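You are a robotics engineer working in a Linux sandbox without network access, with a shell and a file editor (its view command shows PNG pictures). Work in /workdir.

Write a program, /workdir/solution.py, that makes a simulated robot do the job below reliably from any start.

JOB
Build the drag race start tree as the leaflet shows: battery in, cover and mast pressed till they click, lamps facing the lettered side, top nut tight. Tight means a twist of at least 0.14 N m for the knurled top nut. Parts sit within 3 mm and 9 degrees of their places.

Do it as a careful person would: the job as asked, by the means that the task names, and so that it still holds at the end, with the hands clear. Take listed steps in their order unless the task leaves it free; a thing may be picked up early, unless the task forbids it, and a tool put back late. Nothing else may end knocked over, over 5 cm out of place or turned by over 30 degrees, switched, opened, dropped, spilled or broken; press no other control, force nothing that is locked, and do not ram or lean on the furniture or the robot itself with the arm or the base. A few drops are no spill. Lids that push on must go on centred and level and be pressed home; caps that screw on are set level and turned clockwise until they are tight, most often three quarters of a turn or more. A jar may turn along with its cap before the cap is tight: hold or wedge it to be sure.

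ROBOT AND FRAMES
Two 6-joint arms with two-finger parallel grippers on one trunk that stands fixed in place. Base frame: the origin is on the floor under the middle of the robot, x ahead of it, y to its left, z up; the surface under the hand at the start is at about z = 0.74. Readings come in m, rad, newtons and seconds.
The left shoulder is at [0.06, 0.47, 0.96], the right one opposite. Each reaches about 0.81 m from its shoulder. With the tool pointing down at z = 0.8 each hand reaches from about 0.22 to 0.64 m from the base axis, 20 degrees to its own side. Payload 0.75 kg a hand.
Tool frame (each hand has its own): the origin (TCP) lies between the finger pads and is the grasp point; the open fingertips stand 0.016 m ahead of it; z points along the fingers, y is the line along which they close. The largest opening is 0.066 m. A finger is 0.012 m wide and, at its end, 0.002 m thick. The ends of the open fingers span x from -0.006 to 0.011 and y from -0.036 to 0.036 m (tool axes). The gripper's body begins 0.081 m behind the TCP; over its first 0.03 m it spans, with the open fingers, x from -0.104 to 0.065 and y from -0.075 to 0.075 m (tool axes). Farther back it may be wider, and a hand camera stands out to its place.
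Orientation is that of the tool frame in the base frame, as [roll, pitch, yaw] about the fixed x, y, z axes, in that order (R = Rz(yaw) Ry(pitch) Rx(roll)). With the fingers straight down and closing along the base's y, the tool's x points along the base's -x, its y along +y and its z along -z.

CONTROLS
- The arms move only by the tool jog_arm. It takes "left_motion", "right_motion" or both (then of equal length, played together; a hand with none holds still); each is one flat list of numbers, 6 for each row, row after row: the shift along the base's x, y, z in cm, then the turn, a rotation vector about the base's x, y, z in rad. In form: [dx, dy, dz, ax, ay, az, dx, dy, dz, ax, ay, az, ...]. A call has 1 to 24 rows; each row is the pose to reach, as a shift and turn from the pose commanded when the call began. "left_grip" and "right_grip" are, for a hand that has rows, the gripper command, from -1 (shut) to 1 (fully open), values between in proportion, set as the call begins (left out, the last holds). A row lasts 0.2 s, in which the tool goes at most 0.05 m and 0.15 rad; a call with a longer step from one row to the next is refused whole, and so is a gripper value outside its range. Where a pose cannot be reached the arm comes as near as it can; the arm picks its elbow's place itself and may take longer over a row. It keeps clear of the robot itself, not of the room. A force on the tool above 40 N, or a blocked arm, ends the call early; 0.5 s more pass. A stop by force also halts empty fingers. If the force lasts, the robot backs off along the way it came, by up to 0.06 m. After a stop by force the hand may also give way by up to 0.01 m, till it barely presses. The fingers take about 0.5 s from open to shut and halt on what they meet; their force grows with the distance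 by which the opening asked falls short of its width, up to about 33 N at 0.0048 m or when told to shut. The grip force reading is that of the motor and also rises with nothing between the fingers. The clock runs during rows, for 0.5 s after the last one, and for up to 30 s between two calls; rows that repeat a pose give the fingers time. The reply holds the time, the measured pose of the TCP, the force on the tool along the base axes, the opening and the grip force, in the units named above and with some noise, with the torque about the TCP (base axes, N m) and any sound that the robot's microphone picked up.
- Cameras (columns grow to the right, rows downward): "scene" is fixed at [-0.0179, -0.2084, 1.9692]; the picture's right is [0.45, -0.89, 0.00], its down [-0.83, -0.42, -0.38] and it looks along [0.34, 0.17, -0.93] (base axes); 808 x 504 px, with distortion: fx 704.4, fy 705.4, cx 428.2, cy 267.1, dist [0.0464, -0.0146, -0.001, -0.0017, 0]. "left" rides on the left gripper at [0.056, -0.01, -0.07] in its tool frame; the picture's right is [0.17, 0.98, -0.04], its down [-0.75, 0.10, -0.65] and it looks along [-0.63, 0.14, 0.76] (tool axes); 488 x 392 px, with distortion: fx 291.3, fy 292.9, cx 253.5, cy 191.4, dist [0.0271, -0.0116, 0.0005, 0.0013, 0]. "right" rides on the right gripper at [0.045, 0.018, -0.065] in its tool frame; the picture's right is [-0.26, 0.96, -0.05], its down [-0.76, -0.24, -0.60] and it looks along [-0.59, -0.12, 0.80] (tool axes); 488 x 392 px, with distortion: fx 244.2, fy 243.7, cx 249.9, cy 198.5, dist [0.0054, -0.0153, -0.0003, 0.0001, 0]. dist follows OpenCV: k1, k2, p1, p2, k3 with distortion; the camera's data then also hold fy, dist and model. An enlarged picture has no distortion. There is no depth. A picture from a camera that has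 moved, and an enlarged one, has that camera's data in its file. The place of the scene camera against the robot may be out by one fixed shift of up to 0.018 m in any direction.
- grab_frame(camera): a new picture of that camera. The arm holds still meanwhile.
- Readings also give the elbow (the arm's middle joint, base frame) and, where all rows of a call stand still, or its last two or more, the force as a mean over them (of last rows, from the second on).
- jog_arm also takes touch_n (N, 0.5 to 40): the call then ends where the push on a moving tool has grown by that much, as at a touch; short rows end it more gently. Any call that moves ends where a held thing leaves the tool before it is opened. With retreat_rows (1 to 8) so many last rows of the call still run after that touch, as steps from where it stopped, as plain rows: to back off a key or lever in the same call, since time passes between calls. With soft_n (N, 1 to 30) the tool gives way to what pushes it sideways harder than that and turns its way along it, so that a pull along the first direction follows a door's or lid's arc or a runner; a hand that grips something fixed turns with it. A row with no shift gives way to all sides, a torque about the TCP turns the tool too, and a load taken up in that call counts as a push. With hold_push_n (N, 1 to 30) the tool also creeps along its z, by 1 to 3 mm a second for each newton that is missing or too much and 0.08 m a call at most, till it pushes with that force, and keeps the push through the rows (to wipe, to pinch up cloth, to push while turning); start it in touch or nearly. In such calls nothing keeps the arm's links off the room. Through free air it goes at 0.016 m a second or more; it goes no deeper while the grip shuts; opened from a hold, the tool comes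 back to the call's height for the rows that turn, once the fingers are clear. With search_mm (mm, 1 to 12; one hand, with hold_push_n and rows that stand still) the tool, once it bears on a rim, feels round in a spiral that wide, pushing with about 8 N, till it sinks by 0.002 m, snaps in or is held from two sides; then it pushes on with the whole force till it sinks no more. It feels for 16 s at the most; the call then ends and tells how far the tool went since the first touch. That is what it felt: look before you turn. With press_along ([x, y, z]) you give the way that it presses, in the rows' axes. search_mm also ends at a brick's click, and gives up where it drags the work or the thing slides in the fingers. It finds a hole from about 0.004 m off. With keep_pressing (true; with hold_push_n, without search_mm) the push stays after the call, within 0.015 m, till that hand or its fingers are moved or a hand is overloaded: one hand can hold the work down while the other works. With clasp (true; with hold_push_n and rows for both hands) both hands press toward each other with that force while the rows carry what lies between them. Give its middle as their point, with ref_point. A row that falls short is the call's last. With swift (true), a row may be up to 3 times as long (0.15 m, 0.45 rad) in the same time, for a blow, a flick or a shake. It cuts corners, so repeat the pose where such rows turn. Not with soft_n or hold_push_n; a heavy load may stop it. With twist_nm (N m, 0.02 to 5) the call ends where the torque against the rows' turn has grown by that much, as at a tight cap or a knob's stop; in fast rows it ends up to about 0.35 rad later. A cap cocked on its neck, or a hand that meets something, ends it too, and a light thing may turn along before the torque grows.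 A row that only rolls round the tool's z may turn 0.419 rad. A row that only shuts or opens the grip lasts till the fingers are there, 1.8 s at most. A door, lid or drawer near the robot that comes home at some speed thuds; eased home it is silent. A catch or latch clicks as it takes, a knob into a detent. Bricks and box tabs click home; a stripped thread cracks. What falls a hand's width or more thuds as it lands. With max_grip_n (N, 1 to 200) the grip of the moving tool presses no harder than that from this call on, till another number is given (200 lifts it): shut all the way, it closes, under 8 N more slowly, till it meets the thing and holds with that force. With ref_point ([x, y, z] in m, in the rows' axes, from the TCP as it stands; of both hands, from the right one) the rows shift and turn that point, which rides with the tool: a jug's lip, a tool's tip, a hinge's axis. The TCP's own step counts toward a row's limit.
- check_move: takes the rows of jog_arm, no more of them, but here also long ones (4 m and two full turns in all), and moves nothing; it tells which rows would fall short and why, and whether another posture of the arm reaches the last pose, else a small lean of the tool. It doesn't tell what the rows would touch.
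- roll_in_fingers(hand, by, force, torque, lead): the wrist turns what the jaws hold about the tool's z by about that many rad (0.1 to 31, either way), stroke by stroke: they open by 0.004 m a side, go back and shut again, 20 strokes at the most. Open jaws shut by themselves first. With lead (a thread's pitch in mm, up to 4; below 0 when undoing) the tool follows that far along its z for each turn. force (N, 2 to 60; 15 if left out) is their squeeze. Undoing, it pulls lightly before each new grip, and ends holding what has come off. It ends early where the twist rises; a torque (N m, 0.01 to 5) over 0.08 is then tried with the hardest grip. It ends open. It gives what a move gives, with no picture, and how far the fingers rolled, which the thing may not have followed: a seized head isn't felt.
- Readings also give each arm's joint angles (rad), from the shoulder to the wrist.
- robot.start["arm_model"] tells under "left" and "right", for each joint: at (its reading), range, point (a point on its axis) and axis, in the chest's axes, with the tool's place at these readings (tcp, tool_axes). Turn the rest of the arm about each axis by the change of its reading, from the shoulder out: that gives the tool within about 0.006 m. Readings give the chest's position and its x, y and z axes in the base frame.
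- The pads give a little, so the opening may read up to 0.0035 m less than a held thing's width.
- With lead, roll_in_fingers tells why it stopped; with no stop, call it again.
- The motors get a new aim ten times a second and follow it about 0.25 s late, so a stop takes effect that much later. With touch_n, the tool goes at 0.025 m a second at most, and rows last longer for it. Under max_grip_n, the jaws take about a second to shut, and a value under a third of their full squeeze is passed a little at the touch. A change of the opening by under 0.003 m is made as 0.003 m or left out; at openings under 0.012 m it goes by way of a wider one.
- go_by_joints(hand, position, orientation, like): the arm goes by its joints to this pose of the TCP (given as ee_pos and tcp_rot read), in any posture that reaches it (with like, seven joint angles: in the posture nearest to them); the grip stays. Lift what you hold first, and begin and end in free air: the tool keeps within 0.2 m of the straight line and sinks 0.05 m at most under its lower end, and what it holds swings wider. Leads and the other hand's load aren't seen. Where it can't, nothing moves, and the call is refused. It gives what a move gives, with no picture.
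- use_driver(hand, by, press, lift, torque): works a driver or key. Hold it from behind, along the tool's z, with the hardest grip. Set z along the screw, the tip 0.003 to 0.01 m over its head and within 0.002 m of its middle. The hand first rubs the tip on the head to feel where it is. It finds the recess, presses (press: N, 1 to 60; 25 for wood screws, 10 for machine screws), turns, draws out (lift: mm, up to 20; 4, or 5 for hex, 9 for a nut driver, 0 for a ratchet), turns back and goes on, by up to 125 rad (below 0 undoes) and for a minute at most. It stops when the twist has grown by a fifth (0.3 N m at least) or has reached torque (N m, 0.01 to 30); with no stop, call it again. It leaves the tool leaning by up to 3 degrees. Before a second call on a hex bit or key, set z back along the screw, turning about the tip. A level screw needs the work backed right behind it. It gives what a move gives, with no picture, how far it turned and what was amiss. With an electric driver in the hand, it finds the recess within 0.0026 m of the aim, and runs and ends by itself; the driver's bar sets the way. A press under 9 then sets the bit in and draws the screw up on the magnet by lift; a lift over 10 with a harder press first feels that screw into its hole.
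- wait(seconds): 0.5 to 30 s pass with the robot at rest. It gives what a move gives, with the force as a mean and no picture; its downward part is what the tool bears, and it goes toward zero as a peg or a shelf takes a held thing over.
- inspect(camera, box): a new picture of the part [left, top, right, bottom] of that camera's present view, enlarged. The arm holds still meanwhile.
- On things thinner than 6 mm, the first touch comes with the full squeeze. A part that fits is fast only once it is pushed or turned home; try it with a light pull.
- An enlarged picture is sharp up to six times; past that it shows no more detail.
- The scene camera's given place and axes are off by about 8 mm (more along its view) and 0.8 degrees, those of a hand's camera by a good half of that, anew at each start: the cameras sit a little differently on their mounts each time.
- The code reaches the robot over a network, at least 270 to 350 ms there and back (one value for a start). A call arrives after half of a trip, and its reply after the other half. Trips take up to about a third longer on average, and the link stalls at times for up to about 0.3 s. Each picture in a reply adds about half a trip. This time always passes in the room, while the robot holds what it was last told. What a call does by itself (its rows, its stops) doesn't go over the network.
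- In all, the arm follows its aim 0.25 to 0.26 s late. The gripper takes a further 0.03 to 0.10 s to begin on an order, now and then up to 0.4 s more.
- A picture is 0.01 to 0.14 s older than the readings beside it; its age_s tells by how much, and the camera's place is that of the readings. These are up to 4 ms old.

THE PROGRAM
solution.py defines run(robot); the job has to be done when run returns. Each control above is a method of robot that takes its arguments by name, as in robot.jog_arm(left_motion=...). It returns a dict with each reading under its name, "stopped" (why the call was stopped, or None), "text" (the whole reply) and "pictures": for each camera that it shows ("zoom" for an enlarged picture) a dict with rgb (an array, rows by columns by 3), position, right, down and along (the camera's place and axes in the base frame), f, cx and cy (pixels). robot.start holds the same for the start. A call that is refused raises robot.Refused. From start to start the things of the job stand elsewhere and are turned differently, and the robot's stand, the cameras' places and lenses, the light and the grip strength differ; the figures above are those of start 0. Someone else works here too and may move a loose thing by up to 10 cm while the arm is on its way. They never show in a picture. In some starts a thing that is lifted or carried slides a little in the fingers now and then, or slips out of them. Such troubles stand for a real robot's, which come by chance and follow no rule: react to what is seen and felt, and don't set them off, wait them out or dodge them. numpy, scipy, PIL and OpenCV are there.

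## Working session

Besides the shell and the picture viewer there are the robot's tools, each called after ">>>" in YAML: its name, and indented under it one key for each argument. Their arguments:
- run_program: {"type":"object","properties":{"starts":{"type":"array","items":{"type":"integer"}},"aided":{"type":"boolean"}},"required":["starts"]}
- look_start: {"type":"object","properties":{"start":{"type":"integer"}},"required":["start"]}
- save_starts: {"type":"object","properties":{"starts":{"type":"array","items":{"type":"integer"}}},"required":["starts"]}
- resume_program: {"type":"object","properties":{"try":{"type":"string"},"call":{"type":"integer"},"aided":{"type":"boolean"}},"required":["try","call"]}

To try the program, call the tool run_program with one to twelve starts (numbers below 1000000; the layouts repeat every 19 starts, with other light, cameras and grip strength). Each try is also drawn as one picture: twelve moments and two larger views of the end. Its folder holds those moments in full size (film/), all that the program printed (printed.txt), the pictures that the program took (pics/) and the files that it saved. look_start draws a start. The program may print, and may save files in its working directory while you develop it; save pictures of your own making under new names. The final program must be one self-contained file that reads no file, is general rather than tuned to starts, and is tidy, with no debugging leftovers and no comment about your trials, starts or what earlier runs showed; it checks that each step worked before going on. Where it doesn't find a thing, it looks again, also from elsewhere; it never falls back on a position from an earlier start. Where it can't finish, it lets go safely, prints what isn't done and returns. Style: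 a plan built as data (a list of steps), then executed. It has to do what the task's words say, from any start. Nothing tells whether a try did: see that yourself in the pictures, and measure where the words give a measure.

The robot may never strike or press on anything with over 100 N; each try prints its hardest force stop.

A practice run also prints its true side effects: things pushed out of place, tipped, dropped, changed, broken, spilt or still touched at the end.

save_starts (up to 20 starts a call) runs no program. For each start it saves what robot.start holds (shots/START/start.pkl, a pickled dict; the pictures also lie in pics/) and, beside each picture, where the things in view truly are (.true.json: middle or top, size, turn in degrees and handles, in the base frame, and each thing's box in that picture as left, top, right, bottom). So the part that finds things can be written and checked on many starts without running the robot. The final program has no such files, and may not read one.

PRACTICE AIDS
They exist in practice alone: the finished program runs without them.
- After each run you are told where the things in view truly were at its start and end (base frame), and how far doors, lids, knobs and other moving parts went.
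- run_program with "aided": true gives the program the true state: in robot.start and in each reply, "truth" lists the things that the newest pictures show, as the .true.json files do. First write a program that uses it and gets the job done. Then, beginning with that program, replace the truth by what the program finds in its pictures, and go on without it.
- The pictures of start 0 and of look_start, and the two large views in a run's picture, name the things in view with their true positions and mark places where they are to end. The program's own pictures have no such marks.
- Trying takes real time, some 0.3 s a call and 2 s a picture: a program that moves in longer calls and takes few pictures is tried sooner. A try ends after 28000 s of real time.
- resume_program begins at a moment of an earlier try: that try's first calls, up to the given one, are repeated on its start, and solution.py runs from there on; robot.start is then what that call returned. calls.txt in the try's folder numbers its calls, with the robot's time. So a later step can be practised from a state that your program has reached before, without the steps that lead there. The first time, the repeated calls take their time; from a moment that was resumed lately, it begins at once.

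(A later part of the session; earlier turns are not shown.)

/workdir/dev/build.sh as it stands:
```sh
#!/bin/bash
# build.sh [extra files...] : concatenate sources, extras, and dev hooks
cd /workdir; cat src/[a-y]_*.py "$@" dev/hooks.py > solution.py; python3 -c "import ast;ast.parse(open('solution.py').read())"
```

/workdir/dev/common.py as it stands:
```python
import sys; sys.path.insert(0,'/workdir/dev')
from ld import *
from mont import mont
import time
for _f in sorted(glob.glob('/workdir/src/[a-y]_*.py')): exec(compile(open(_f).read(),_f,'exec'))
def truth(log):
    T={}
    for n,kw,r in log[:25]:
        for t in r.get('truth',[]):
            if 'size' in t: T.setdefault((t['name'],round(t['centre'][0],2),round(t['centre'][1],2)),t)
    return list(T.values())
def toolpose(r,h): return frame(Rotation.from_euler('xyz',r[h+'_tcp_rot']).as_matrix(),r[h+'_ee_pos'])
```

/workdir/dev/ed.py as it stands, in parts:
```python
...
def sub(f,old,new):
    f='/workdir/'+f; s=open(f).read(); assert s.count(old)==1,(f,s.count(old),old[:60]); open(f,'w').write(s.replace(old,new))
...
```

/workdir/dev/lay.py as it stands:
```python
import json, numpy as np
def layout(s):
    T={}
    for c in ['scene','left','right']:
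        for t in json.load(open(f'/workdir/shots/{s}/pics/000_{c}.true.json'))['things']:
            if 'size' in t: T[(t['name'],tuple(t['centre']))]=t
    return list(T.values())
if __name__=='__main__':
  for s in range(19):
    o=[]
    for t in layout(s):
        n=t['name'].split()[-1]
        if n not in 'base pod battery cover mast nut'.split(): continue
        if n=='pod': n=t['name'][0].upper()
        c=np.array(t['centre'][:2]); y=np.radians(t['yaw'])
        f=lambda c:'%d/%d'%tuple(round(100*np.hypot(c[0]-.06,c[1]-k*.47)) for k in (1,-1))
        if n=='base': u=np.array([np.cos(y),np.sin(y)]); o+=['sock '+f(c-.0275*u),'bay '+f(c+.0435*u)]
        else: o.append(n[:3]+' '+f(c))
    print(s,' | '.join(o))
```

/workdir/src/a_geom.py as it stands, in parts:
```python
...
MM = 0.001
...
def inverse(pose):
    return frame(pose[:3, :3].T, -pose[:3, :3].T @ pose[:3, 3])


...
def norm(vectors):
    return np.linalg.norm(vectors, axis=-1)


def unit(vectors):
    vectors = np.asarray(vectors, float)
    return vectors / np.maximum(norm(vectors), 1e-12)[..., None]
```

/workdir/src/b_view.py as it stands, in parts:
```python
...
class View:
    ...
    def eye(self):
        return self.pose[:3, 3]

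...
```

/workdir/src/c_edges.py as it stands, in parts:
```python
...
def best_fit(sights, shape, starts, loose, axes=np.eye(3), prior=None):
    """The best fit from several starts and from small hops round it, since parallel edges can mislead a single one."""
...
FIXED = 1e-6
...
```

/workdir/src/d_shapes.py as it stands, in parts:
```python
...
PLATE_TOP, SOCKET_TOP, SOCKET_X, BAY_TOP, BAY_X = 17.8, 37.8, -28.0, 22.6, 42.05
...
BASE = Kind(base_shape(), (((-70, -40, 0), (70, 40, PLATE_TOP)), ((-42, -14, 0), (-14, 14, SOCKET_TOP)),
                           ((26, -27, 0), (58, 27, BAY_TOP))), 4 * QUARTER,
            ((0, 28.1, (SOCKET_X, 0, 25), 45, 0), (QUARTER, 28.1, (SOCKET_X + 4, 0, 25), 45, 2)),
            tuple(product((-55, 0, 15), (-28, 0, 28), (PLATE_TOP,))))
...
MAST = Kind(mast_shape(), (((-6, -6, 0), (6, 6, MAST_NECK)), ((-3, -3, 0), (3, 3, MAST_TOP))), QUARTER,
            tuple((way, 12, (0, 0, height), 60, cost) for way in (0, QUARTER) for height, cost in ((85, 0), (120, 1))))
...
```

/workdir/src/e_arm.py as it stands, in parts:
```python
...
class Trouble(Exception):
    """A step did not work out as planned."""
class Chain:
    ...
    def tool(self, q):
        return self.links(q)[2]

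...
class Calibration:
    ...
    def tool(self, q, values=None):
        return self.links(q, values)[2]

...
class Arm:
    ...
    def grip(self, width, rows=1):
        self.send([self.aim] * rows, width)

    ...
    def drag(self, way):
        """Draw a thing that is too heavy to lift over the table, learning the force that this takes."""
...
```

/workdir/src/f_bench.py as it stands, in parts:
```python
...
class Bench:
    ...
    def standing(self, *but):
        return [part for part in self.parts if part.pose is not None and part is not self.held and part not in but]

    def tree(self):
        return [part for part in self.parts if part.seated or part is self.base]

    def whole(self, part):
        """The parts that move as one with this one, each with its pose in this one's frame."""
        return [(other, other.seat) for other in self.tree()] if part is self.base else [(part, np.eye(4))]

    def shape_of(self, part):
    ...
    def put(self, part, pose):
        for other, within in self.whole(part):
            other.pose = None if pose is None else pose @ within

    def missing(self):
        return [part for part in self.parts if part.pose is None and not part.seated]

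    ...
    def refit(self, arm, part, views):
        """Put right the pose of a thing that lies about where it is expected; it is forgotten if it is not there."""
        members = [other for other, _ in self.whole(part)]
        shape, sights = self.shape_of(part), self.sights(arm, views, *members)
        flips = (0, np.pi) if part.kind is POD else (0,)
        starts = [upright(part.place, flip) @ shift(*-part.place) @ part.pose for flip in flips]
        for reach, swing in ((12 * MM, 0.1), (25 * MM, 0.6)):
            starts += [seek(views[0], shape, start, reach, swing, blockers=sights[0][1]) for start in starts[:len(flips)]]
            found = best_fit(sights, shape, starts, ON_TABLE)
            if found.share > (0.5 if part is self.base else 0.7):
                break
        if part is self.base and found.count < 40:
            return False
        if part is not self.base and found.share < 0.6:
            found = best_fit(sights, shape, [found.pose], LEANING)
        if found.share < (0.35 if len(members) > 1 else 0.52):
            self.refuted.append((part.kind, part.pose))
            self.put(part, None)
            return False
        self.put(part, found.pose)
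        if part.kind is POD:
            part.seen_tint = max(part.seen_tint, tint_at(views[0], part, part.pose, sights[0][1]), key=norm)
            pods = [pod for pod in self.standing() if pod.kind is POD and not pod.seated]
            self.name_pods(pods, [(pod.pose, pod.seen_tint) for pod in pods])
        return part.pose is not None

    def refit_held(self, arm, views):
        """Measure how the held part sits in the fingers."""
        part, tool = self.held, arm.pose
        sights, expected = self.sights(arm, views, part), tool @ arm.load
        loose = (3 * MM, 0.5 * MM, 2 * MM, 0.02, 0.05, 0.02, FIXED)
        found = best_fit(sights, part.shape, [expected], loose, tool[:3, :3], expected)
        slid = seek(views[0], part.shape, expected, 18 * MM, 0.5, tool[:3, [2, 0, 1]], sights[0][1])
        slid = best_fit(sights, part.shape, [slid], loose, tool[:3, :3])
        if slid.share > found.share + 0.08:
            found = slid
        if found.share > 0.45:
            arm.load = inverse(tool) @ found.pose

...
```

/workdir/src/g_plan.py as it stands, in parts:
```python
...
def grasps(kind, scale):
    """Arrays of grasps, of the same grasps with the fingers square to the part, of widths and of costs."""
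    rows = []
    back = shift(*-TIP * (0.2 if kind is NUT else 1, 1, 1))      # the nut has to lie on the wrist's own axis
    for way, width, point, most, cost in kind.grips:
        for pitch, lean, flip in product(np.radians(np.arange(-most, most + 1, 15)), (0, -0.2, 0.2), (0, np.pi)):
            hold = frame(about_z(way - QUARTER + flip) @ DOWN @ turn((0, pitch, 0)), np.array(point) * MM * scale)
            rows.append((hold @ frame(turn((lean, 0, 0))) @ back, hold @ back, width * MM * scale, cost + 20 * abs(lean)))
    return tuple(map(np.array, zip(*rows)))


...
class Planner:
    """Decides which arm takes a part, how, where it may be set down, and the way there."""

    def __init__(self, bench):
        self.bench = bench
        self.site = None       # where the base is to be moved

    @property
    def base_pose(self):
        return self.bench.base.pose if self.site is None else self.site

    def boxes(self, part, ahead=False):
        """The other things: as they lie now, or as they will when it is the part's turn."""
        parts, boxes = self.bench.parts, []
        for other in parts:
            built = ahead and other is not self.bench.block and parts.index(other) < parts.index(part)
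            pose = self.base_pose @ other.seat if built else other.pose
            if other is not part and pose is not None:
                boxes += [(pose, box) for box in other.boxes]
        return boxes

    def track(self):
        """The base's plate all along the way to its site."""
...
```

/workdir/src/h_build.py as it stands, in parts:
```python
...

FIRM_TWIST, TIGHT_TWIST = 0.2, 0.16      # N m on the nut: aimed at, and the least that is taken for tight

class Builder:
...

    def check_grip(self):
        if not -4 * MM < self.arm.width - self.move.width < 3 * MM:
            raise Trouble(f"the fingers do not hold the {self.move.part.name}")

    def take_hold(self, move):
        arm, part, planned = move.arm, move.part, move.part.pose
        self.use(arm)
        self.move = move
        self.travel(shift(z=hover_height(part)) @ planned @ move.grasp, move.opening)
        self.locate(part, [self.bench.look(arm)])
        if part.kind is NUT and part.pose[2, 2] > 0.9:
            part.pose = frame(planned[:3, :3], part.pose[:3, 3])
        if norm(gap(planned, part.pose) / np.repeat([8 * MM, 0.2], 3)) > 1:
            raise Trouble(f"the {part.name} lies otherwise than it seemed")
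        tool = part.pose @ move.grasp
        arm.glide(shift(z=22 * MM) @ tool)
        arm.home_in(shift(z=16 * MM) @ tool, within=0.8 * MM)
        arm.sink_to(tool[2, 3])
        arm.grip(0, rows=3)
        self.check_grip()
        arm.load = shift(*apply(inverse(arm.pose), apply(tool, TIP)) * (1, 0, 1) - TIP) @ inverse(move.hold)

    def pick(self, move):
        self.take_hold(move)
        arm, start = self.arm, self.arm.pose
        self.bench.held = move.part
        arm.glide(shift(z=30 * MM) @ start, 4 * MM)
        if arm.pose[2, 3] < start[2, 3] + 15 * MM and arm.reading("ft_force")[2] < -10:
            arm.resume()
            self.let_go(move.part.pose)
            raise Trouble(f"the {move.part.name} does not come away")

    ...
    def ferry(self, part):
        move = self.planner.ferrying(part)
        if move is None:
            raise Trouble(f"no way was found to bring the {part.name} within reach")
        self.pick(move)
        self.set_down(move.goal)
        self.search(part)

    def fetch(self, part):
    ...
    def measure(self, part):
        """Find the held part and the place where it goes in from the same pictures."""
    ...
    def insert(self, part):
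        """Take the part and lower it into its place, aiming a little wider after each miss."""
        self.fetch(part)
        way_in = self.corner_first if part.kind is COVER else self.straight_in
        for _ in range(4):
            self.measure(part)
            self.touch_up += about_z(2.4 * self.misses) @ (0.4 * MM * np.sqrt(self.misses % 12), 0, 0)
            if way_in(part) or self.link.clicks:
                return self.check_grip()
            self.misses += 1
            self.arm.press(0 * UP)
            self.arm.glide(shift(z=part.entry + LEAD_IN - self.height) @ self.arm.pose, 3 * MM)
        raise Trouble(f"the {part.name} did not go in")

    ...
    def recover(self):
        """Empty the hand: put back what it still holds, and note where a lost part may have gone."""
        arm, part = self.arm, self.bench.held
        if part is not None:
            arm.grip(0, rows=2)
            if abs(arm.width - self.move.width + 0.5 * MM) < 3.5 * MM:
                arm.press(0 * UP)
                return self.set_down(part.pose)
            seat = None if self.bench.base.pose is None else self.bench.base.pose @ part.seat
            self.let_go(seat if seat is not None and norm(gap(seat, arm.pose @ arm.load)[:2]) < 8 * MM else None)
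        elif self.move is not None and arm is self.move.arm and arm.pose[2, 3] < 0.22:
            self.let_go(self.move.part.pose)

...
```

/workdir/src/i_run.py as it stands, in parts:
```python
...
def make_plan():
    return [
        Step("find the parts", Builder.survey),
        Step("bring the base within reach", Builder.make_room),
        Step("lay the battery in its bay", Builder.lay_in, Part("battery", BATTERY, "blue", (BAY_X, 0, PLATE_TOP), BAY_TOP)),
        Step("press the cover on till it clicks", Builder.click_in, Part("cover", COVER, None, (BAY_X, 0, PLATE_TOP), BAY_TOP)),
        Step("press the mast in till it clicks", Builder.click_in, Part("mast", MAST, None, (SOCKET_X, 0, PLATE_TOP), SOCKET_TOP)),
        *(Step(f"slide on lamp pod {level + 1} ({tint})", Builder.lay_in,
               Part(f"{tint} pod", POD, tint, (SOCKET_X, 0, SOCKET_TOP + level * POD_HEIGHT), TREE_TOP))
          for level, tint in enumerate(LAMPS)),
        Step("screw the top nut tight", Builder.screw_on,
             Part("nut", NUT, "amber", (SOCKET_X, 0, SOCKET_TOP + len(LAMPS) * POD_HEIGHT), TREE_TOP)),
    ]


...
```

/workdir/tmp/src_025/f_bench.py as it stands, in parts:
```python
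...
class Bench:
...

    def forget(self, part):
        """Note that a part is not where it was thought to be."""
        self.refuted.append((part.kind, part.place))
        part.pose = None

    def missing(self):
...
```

```bash
cd /workdir && for r in runs/01[5-9]_* runs/02[0-6]_*; do [ -f $r/trace.txt ] || continue; awk '/===== lay the batt/{p=1} /===== press the cover/{p=0} p' $r/trace.txt | grep -E "lower|WIGGLE|SEAT" | sed 's/  */ /g; s/\[ /[/g; s/ F .*//' | awk -v r=${r#runs/} 'BEGIN{printf "%s: ", r} {if($2=="SEAT") printf "SEAT%s,%s,%s,%s | ", $(NF-5),$(NF-4),$(NF-3),$(NF-2); else printf "%s%s,%s,%s ", substr($2,1,1),$3,$4,$5} END{print ""}'; done | grep '\['; dev/tq 026_start203 82 187 | grep -v -e learn -e SEARCH -e "refit base" -e home_in -e mouth
```

```text
025_start0: l[1.3,0.4,4. W[-0.3,-1.7,1.2 l[0.1,-1.5,1.2 SEAT[-0.2,0.2,0.8,0.1 | 
025_start4: l[-0.6,-0.5,4. W[-0.6,-0.5,4. W[-0.7,-0.5,3.7 l[0.1,0.2,2. l[0.3,0.4,1.5 SEAT[-0.1,0.5,0.,-0.1 | 
025_start5: l[-0.2,1.8,4.9 W[-0.8,0.8,4.8 W[-0.6,-0.2,5.1 l[0.4,0.9,2.9 W[-0.2,0.3,0.8 l[0.1,0.6,0.8 SEAT[0.1,0.4,0.4,0. | 
026_start200: l[0.7,0.9,5.9 W[0.1,0.4,5.3 W[0.2,1.,5.3 l[-0.3,0.1,5.3 W[0.2,-1.8,3. W[0.1,-1.8,1.9 l[0.4,-2.1,1.9 SEAT-1.8,3.1,1.3,-0.2 | l[0.8,1.6,4.9 W[-0.4,-1.5,0.6 l[-0.4,-1.,-0. SEAT[-0.5,-0.6,1.6,1.4 | 
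026_start201: l[0.6,0.3,2.9 W[0.5,0.2,1.8 l[0.3,-0.,1.3 SEAT[0.5,-0.5,0.2,-1.1 | 
026_start202: l[-0.3,1.2,1.6 l[0.5,1.6,1.6 SEAT[0.7,3.3,3.,6.5 | l[0.1,0.3,4.2 W[0.6,0.3,4.6 W[0.6,-0.2,2.7 l[-0.5,0.1,1.3 l[0.3,0.4,-0.5 SEAT[-0.1,-0.3,1.6,-1.4 | 
026_start203: l[0.4,0.3,3.1 W[-0.3,0.1,1.8 l[-0.3,0.1,1.8 SEAT[-0.1,0.6,0.5,-0. | 
[82] SEAT battery 0.90/343 [-0.1 0.6 0.5 -0. -0.5 -0.1]
[82] ===== press the cover on till it clicks t=215
[82] PICK cover right w61 tilt15 cost13.0
[85] refit cover True 0.94/329 [0.4 -0.1 -0. -0. 0. 0.4]
[95] gripped w 56.5 32.7
[96] SETDOWN cover [-143. 183.8 0. 0. 0. 69.4]
[98] held cover 0.94/306 0.95/306 [-0.3 -0.3 0.4 0.2 -1.3 0.1]
[106] refit cover True 0.82/287 [0.6 -0.3 0. -0. 0. 1.9]
[106] PICK cover right w39 tilt0 cost1.1
[109] refit cover True 0.98/359 [-0. 0. 0. -0. -0. -0.1]
[118] gripped w 36.0 32.4
[122] held cover 0.92/639 0.92/639 [0.1 -0.3 0.3 0.6 0.3 0.3]
[132] lower [-2.3 1.2 5.2 -6.8 -0.9 -0.1] F [-2.4 -3. 3.6] w 36.0
[133] glide [-1.6 0.8 5.3 -6.6 -1. 0.2] F [6.7 11.1 -5.1] w 36.0
[134] lower [-0.4 0.9 6.2 -6.5 -1.2 0.3] F [3.2 5.5 -1.] w 36.0
[135] glide [0.5 1.1 4.4 0.1 -0.2 -0.1] F [3.6 5.9 3.6] w 36.0
[140] held cover 0.92/639 0.92/639 [0. -0. 0. -0. 0.1 0.]
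[150] lower [-2.3 0.1 6. 4.2 -5.4 -0.] F [2.5 0.5 3.8] w 36.0
[151] glide [-0.4 0.7 3.9 3.8 -5. 0.2] F [-10.8 -7.9 3.7] w 36.0
[152] lower [-0.4 0.7 3.9 3.8 -5. 0.2] F [-12.5 -9.6 9.5] w 36.0
[153] glide [0.1 0.3 4. 0. -0.1 0.1] F [-11.5 -8.9 10.9] w 36.0
[158] held cover 0.92/639 0.92/639 [-0. -0. -0. 0. -0.2 0.]
[168] lower [1.4 -1. 6.3 6.8 0.9 -0.6] F [0.8 1.5 3.3] w 36.0
[169] glide [0.5 0.6 4.7 6.6 0.9 -0.7] F [-7.3 -8.6 2.3] w 36.0
[170] lower [0.6 0.5 4.2 6.5 0.8 -0.7] F [-6.5 -9.2 6.3] w 36.0
[171] glide [0.9 1.3 1.2 0.1 -0.1 0.1] F [-6.7 -8.1 6.8] w 36.0
[172] lower [0.9 1.3 1.2 0.1 -0.1 0.1] F [-8.1 -9.5 12.5] w 36.0
[173] press 6 [1.1 1.1 1.2 0.1 -0.2 0.1] F [-1.7 -2.3 11.7] w 36.0
[178] SEAT cover 0.97/718 [0.6 0.2 1.1 0.5 -0.1 -0.2]
[178] PRESSHOME
[183] press 10 [-0.4 0.8 22.] F [1.4 1. 11.1] w 0.0
[184] !jog_arm: None | heard: snap
[184] press 16 [-0.4 0.9 21.1] F [4. 3.3 17.3] w 0.0
[187] ===== press the mast in till it clicks t=476
[187] PICK mast right w12 tilt0 cost0.7
```

```bash
cd /workdir && for s in 200 202 203; do echo "--- $s"; awk '/===== slide on lamp pod 1/{p=1} p' runs/026_start$s/trace.txt | grep -E "PICK|WIGGLE|held" | sed 's/  */ /g; s/\[ /[/g; s/ F .*//' | cut -c1-90; done
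```

```text
--- 200
[282] PICK red pod left w22 tilt0 cost4.6
[297] held red pod 0.94/256 0.94/256 [-0.7 0.3 -0.4 -0.4 0.1 -0.3]
[304] PICK red pod right w22 tilt0 cost1.7
[322] held red pod 0.96/523 0.96/523 [-0.1 -0.1 0.1 -0.1 -0.1 -0. ]
[336] PICK green pod right w58 tilt15 cost7.2
[349] held green pod 0.90/640 0.90/640 [0.9 0. 4.2 -0.6 3.3 -0.3]
[367] PICK amber pod left w22 tilt0 cost4.2
[381] held amber pod 0.96/256 0.96/256 [0.6 0.1 1. -0. 0. -0.2]
[388] PICK amber pod right w22 tilt0 cost1.7
[409] held amber pod 0.95/531 0.95/531 [0.1 -0.1 -0. -0.3 -0.2 0.1]
[424] PICK amber pod left w22 tilt0 cost4.4
[440] held amber pod 0.94/258 0.95/257 [-0.5 0.2 0.2 -0.2 0.2 -0.4]
[448] PICK amber pod right w22 tilt0 cost1.7
[467] held amber pod 0.97/517 0.97/517 [0.1 -0.2 -0.1 0. -0. -0.1]
[483] PICK amber pod right w22 tilt15 cost3.1
[498] held amber pod 0.86/545 0.87/545 [0.5 -0.1 0.3 -0.3 0.1 -0.5]
[511] PICK white pod right w22 tilt0 cost1.2
[524] held white pod 0.93/519 0.93/519 [0.3 -0.2 0.4 0. -0.2 -0.2]
[537] PICK nut right w27 tilt0 cost1.7
[548] held nut 0.82/108 0.86/103 [0.5 -0.2 0.4 0.5 -0. 0. ]
--- 202
[195] PICK red pod right w22 tilt0 cost1.2
[213] held red pod 0.93/529 0.93/529 [-0.7 -0.3 -0.1 0. 0.1 -0.4]
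[227] PICK green pod right w22 tilt0 cost1.2
[241] held green pod 0.92/528 0.92/528 [0.5 -0.1 -0.1 -0.1 0.2 -0.1]
[255] PICK amber pod right w22 tilt0 cost1.2
[269] held amber pod 0.94/550 0.94/550 [0.9 -0.1 0.4 -0.3 0.2 -0.2]
[285] PICK amber pod right w22 tilt0 cost1.2
[299] held amber pod 0.93/549 0.93/549 [0.2 -0.1 -0.1 -0.2 0.3 -0.1]
[314] PICK amber pod right w22 tilt0 cost1.8
[336] held amber pod 0.94/550 0.94/550 [-0.4 -0. 0.1 -0.5 -0.1 -0. ]
[351] PICK white pod left w22 tilt0 cost3.0
[366] held white pod 0.89/267 0.90/267 [0.3 0.2 -0.6 -0.1 -0.1 -0.1]
[374] PICK white pod right w22 tilt0 cost1.0
[392] held white pod 0.90/529 0.90/529 [-0. -0.1 0.8 -0.3 -0.2 -0. ]
[407] PICK nut left w27 tilt0 cost4.0
[422] held nut 0.89/52 0.69/50 [0.6 0.1 0.6 0.1 -0.3 0. ]
[429] PICK nut right w27 tilt0 cost1.6
[445] held nut 0.81/103 0.54/105 [-0.2 -0.2 0.3 0.1 -0.4 0. ]
--- 203
[236] PICK red pod right w22 tilt0 cost1.1
[250] held red pod 0.89/452 0.89/452 [0.5 -0.1 -0.1 -0.1 0.1 -0.2]
[273] PICK green pod left w22 tilt0 cost3.0
[293] held green pod 0.94/221 0.93/221 [-1.9 0.2 -0. 0.3 -0.3 -0.2]
[300] PICK green pod right w22 tilt0 cost1.0
[315] held green pod 0.90/449 0.90/449 [0.1 0. -0. -0.5 -0.1 0.3]
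[330] PICK amber pod right w22 tilt0 cost1.3
[341] held amber pod 0.92/440 0.92/440 [-0.1 -0.2 0.7 0.1 0.1 -0. ]
[355] PICK amber pod right w22 tilt0 cost1.2
[369] held amber pod 0.88/452 0.88/452 [-0.3 -0.1 0.1 -0.4 0. 0.1]
[386] PICK amber pod right w22 tilt0 cost1.2
[399] held amber pod 0.89/448 0.89/448 [0.1 -0. -0.1 -0.4 0.1 -0. ]
[411] PICK white pod right w22 tilt0 cost1.3
[427] held white pod 0.87/448 0.87/448 [-0.7 0. -0.2 -0.6 0.3 -0.2]
[441] PICK nut left w27 tilt0 cost3.6
[454] held nut 0.87/46 0.52/45 [0.7 0.3 2. -0.1 2.1 0. ]
[462] PICK nut right w27 tilt0 cost1.7
[480] held nut 0.86/93 0.79/96 [-0.5 -0.2 -0.1 -0. -0.2 -0. ]
```

```bash
cd /workdir && cat > tmp/e.py <<'E'
exec(open('dev/ed.py').read())
sub('src/f_bench.py','''        return [(other, other.seat) for other in self.tree()] if part is self.base else [(part, np.eye(4))]
''','''        if part is self.block and self.in_holder():
            return [(part, np.eye(4)), (self.mast, inverse(part.pose) @ self.mast.pose)]
        return [(other, other.seat) for other in self.tree()] if part is self.base else [(part, np.eye(4))]

    def in_holder(self):
        return {self.block, self.mast} <= set(self.standing()) and norm((self.block.place - self.mast.place)[:2]) < 5 * MM
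''')
sub('src/f_bench.py','''    def missing(self):''','''    def forget(self, part):
        self.refuted.append((part.kind, part.pose))
        self.put(part, None)

    def missing(self):''')
sub('src/f_bench.py','''            self.refuted.append((part.kind, part.pose))
            self.put(part, None)
            return False''','''            self.forget(part)
            return False''')
sub('src/f_bench.py','''        members = [other for other, _ in self.whole(part)]
''','''        if part is self.mast and self.in_holder():
            part = self.block
        members = [other for other, _ in self.whole(part)]
''')
sub('src/f_bench.py','''        loose = (3 * MM, 0.5 * MM, 2 * MM, 0.02, 0.05, 0.02, FIXED)
        found = best_fit(sights, part.shape, [expected], loose, tool[:3, :3], expected)
''','''        loose, axes = (3 * MM, 0.5 * MM, 2 * MM, 0.02, 0.05, 0.02, FIXED), tool[:3, :3]
        if part.kind is MAST:      # too slim for its turn to be seen, but the pads hold it square
            loose = loose[:5] + (FIXED, FIXED)
            axes = np.c_[unit(np.cross(tool[:3, 1], expected[:3, 2])), tool[:3, 1], expected[:3, 2]]
        found = best_fit(sights, part.shape, [expected], loose, axes, expected)
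''')
sub('src/f_bench.py','''[slid], loose, tool[:3, :3])''','''[slid], loose, axes)''')
sub('src/g_plan.py','''    for way, width, point, most, cost in kind.grips:
        for pitch, lean, flip in product(np.radians(np.arange(-most, most + 1, 15)), (0, -0.2, 0.2), (0, np.pi)):''',
'''    leans = (0,) if kind is BASE else (0, -0.2, 0.2)
    for way, width, point, most, cost in kind.grips:
        for pitch, lean, flip in product(np.radians(np.arange(-most, most + 1, 15)), leans, (0, np.pi)):''')
sub('src/h_build.py','''    def check_grip(self):
        if not -4 * MM < self.arm.width - self.move.width < 3 * MM:
            raise Trouble(f"the fingers do not hold the {self.move.part.name}")
''','''    @property
    def gripping(self):
        return -4 * MM < self.arm.width - self.move.width < 3 * MM

    def check_grip(self):
        if not self.gripping:
            raise Trouble(f"the fingers do not hold the {self.move.part.name}")
''')
sub('src/h_build.py','''        arm.grip(0, rows=3)
        self.check_grip()
        arm.load =''','''        arm.grip(0, rows=3)
        if not self.gripping:
            self.bench.forget(part)
        self.check_grip()
        arm.load =''')
sub('src/h_build.py','''            if abs(arm.width - self.move.width + 0.5 * MM) < 3.5 * MM:''','''            if self.gripping:''')
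sub('src/h_build.py','''            self.take_hold(move)
            self.arm.drag((move.goal - base.pose)[:3, 3])
''','''            if move is None:
                raise Trouble("there is no room to take hold of the base")
            self.take_hold(move)
            way, base.pose = (move.goal - base.pose)[:3, 3], None
            self.arm.drag(way)
''')
sub('src/h_build.py','''            self.measure(part)
            self.touch_up +=''','''            self.measure(part)
            self.link.clicks = 0
            self.touch_up +=''')
sub('src/h_build.py','FIRM_TWIST, TIGHT_TWIST = 0.2, 0.16 ','FIRM_TWIST, TIGHT_TWIST = 0.22, 0.17')
sub('src/i_run.py','"blue", (BAY_X, 0, PLATE_TOP)','"blue", (BAY_X, -0.5, PLATE_TOP)')
E
python3 tmp/e.py && cat dev/t19.py && OMP_NUM_THREADS=1 timeout 560 python3 dev/t19.py 2>&1 | cut -c1-260
```

```text
exec(open('dev/common.py').read())
from lay import layout
np.set_printoptions(precision=2,suppress=True)
class Fake: pass
def fake(s):
    r=Fake(); r.start=pickle.load(open(f'shots/{s}/start.pkl','rb'))
    link=Link(r); arms=[Arm(link,'left'),Arm(link,'right')]
    T=PLATE_TOP+MAST_TOP
    P=[Part('battery',BATTERY,'blue',(BAY_X,0,PLATE_TOP),BAY_TOP),Part('cover',COVER,None,(BAY_X,0,PLATE_TOP),BAY_TOP),Part('mast',MAST,None,(SOCKET_X,0,PLATE_TOP),SOCKET_TOP)]
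    P+=[Part(f'{c}',POD,c,(SOCKET_X,0,SOCKET_TOP+i*POD_HEIGHT),T) for i,c in enumerate('red green amber amber amber white'.split())]
    P+=[Part('nut',NUT,'amber',(SOCKET_X,0,SOCKET_TOP+6*POD_HEIGHT),T)]
    bench=Bench(link,arms,P); L=layout(s)
    for s2 in range(100,120):
        if s2%19==s%19: L+=[t for t in layout(s2) if all(norm(np.array(t['centre'][:2])-u['centre'][:2])>0.01 for u in L)]
    mast=next(t for t in L if 'mast' in t['name']); base=next(t for t in L if 'base' in t['name'])
    stand=upright((0,0,-base['foot_top_z'][0]),-np.radians(mast['yaw']+90)); bench._set_stand(stand)
    for p in bench.parts:
        p.resize(base['size'][0]/0.1404)
        t=mast if p is bench.block else next(t for t in L if t['name'].endswith(p.name) or t['name'].startswith(p.name+' lamp'))
        if p is not bench.block: L.remove(t)
        p.pose=stand@upright(t['centre'],np.radians(t['yaw'])); p.pose[2,3]=0.005*(p is bench.mast)
        if p.kind is POD: p.pose=p.pose@shift(y=0.0035)
    m=bench.mast.place[:2]; bench.low=m+(-.2124,-.1016); bench.high=m+(.0816,.4424); return bench
def desc(m):
    if m is None: return 'NONE'
    return '%s%d/%d%s'%(m.arm.name[0],m.width*1000/m.part.scale,round(np.degrees(np.pi-tilt_of(m.grasp))),'L' if (m.grasp!=m.hold).any() else '')
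if __name__=='__main__':
  for s in map(int,sys.argv[1:]):
    t0=time.time(); bench=fake(s); pl=Planner(bench); pl.choose_site(); o=[]; t1=time.time()
    def ferry(p):
        m=pl.ferrying(p); o.append('F:'+p.name+' '+desc(m))
        if m: p.pose=m.goal
    if pl.site is not None:
        for p in pl.in_the_way(): ferry(p)
        m=pl.sliding(); g=gap(bench.base.pose,pl.site); o.append('BASE %s '%np.round(g[:2]*1000)+desc(m)); bench.put(bench.base,pl.site); pl.site=None
    for p in bench.parts[2:]:
        if p.kind is not MAST and pl.shut_in(p): ferry(p)
    o.append('||')
    for p in bench.parts[2:]:
        if pl.fitting(p) is None: ferry(p)
        o.append(desc(pl.fitting(p))); p.seated=True; bench.put(bench.base,bench.base.pose)
    print(s,'%.0f+%.0fs'%(t1-t0,time.time()-t1),'r=%.2f'%norm((bench.mast.place-bench.arms[1].shoulder)[:2]),' '.join(o),flush=True)
```

```bash
cd /workdir && export OMP_NUM_THREADS=1; (python3 dev/t19.py 2 3 8 10 11 > tmp/a.txt 2>&1 & python3 dev/t19.py 13 14 15 17 18 4 9 > tmp/b.txt 2>&1; wait); cat tmp/a.txt tmp/b.txt | cut -c1-130; grep -c NONE tmp/a.txt tmp/b.txt; dev/build.sh
```

```text
2 1+8s r=0.52 F:cover l39/0 F:amber r22/0 BASE [-120.  -90.] l28/30 || F:battery l26/0 r26/0 r39/0 r12/0 F:red l22/0 r22/0 F:green
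3 2+5s r=0.52 F:cover r39/0 F:white r22/0 F:nut l27/0 BASE [-75. -75.] r28/15 || F:battery l26/15 r26/0 r39/0 r12/0 r22/0 r22/15 F
8 1+9s r=0.51 F:battery r26/0 F:amber r22/0 BASE [ -75. -120.] l28/30 || r26/0 F:cover l61/15 r39/0 r12/0 r22/15 F:green l22/0 r22
10 1+5s r=0.52 F:cover r39/0 F:white r22/0 BASE [-75. -75.] r28/15 || F:battery l26/0 r26/0 r39/0 r12/0 F:red l22/0 r22/0 r58/15 F
11 2+7s r=0.52 F:cover r39/15 F:amber r22/0 BASE [-135.  -60.] r28/45 || F:battery l26/0 r26/0 r39/0 r12/0 F:red l22/0 r22/0 r22/0
13 2+5s r=0.52 BASE [-45. -45.] r28/0 || r26/0 F:cover r61/15 r39/0 r12/0 r22/0 F:green l22/0 r22/0 r22/0 r22/0 r22/0 r22/0 F:nut 
14 1+16s r=0.53 F:cover r39/0 BASE [-45.   0.] r28/0 || r26/0 r39/0 r12/0 F:red l22/0 r22/0 F:green l22/0 r22/0 F:amber l22/0 r22/
15 0+6s r=0.53 F:battery r26/0 F:amber r22/0 BASE [-150.  -45.] l28/45 || r26/0 r39/0 r12/15 r22/0 F:green l22/0 r22/0 F:amber l22
17 1+8s r=0.53 F:amber r22/0 F:white r22/0 F:nut r27/0 BASE [ -60. -120.] l28/15 || F:battery l26/0 r26/0 r39/0 r12/0 F:red l22/0 
18 1+4s r=0.52 F:red r22/0 BASE [-75. -45.] l28/15 || l26/15 l39/15 r12/0 r22/0 l58/15 l58/15 r58/15 l58/15 l58/15 F:nut l27/0 r27
4 3+7s r=0.81 || l26/0 F:cover r39/0 l39/0 l12/45 l22/15 l22/0 l22/0 l22/0 l22/0 F:white l22/15 l22/0 F:nut r27/15 l27/0
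9 1+5s r=0.88 F:cover l39/32L || l26/0 l39/0 l12/60 F:red r22/0 l22/0 l22/0 l22/0 l22/0 l22/0 l22/0 F:nut l27/15 l27/0
tmp/a.txt:0
tmp/b.txt:0
```

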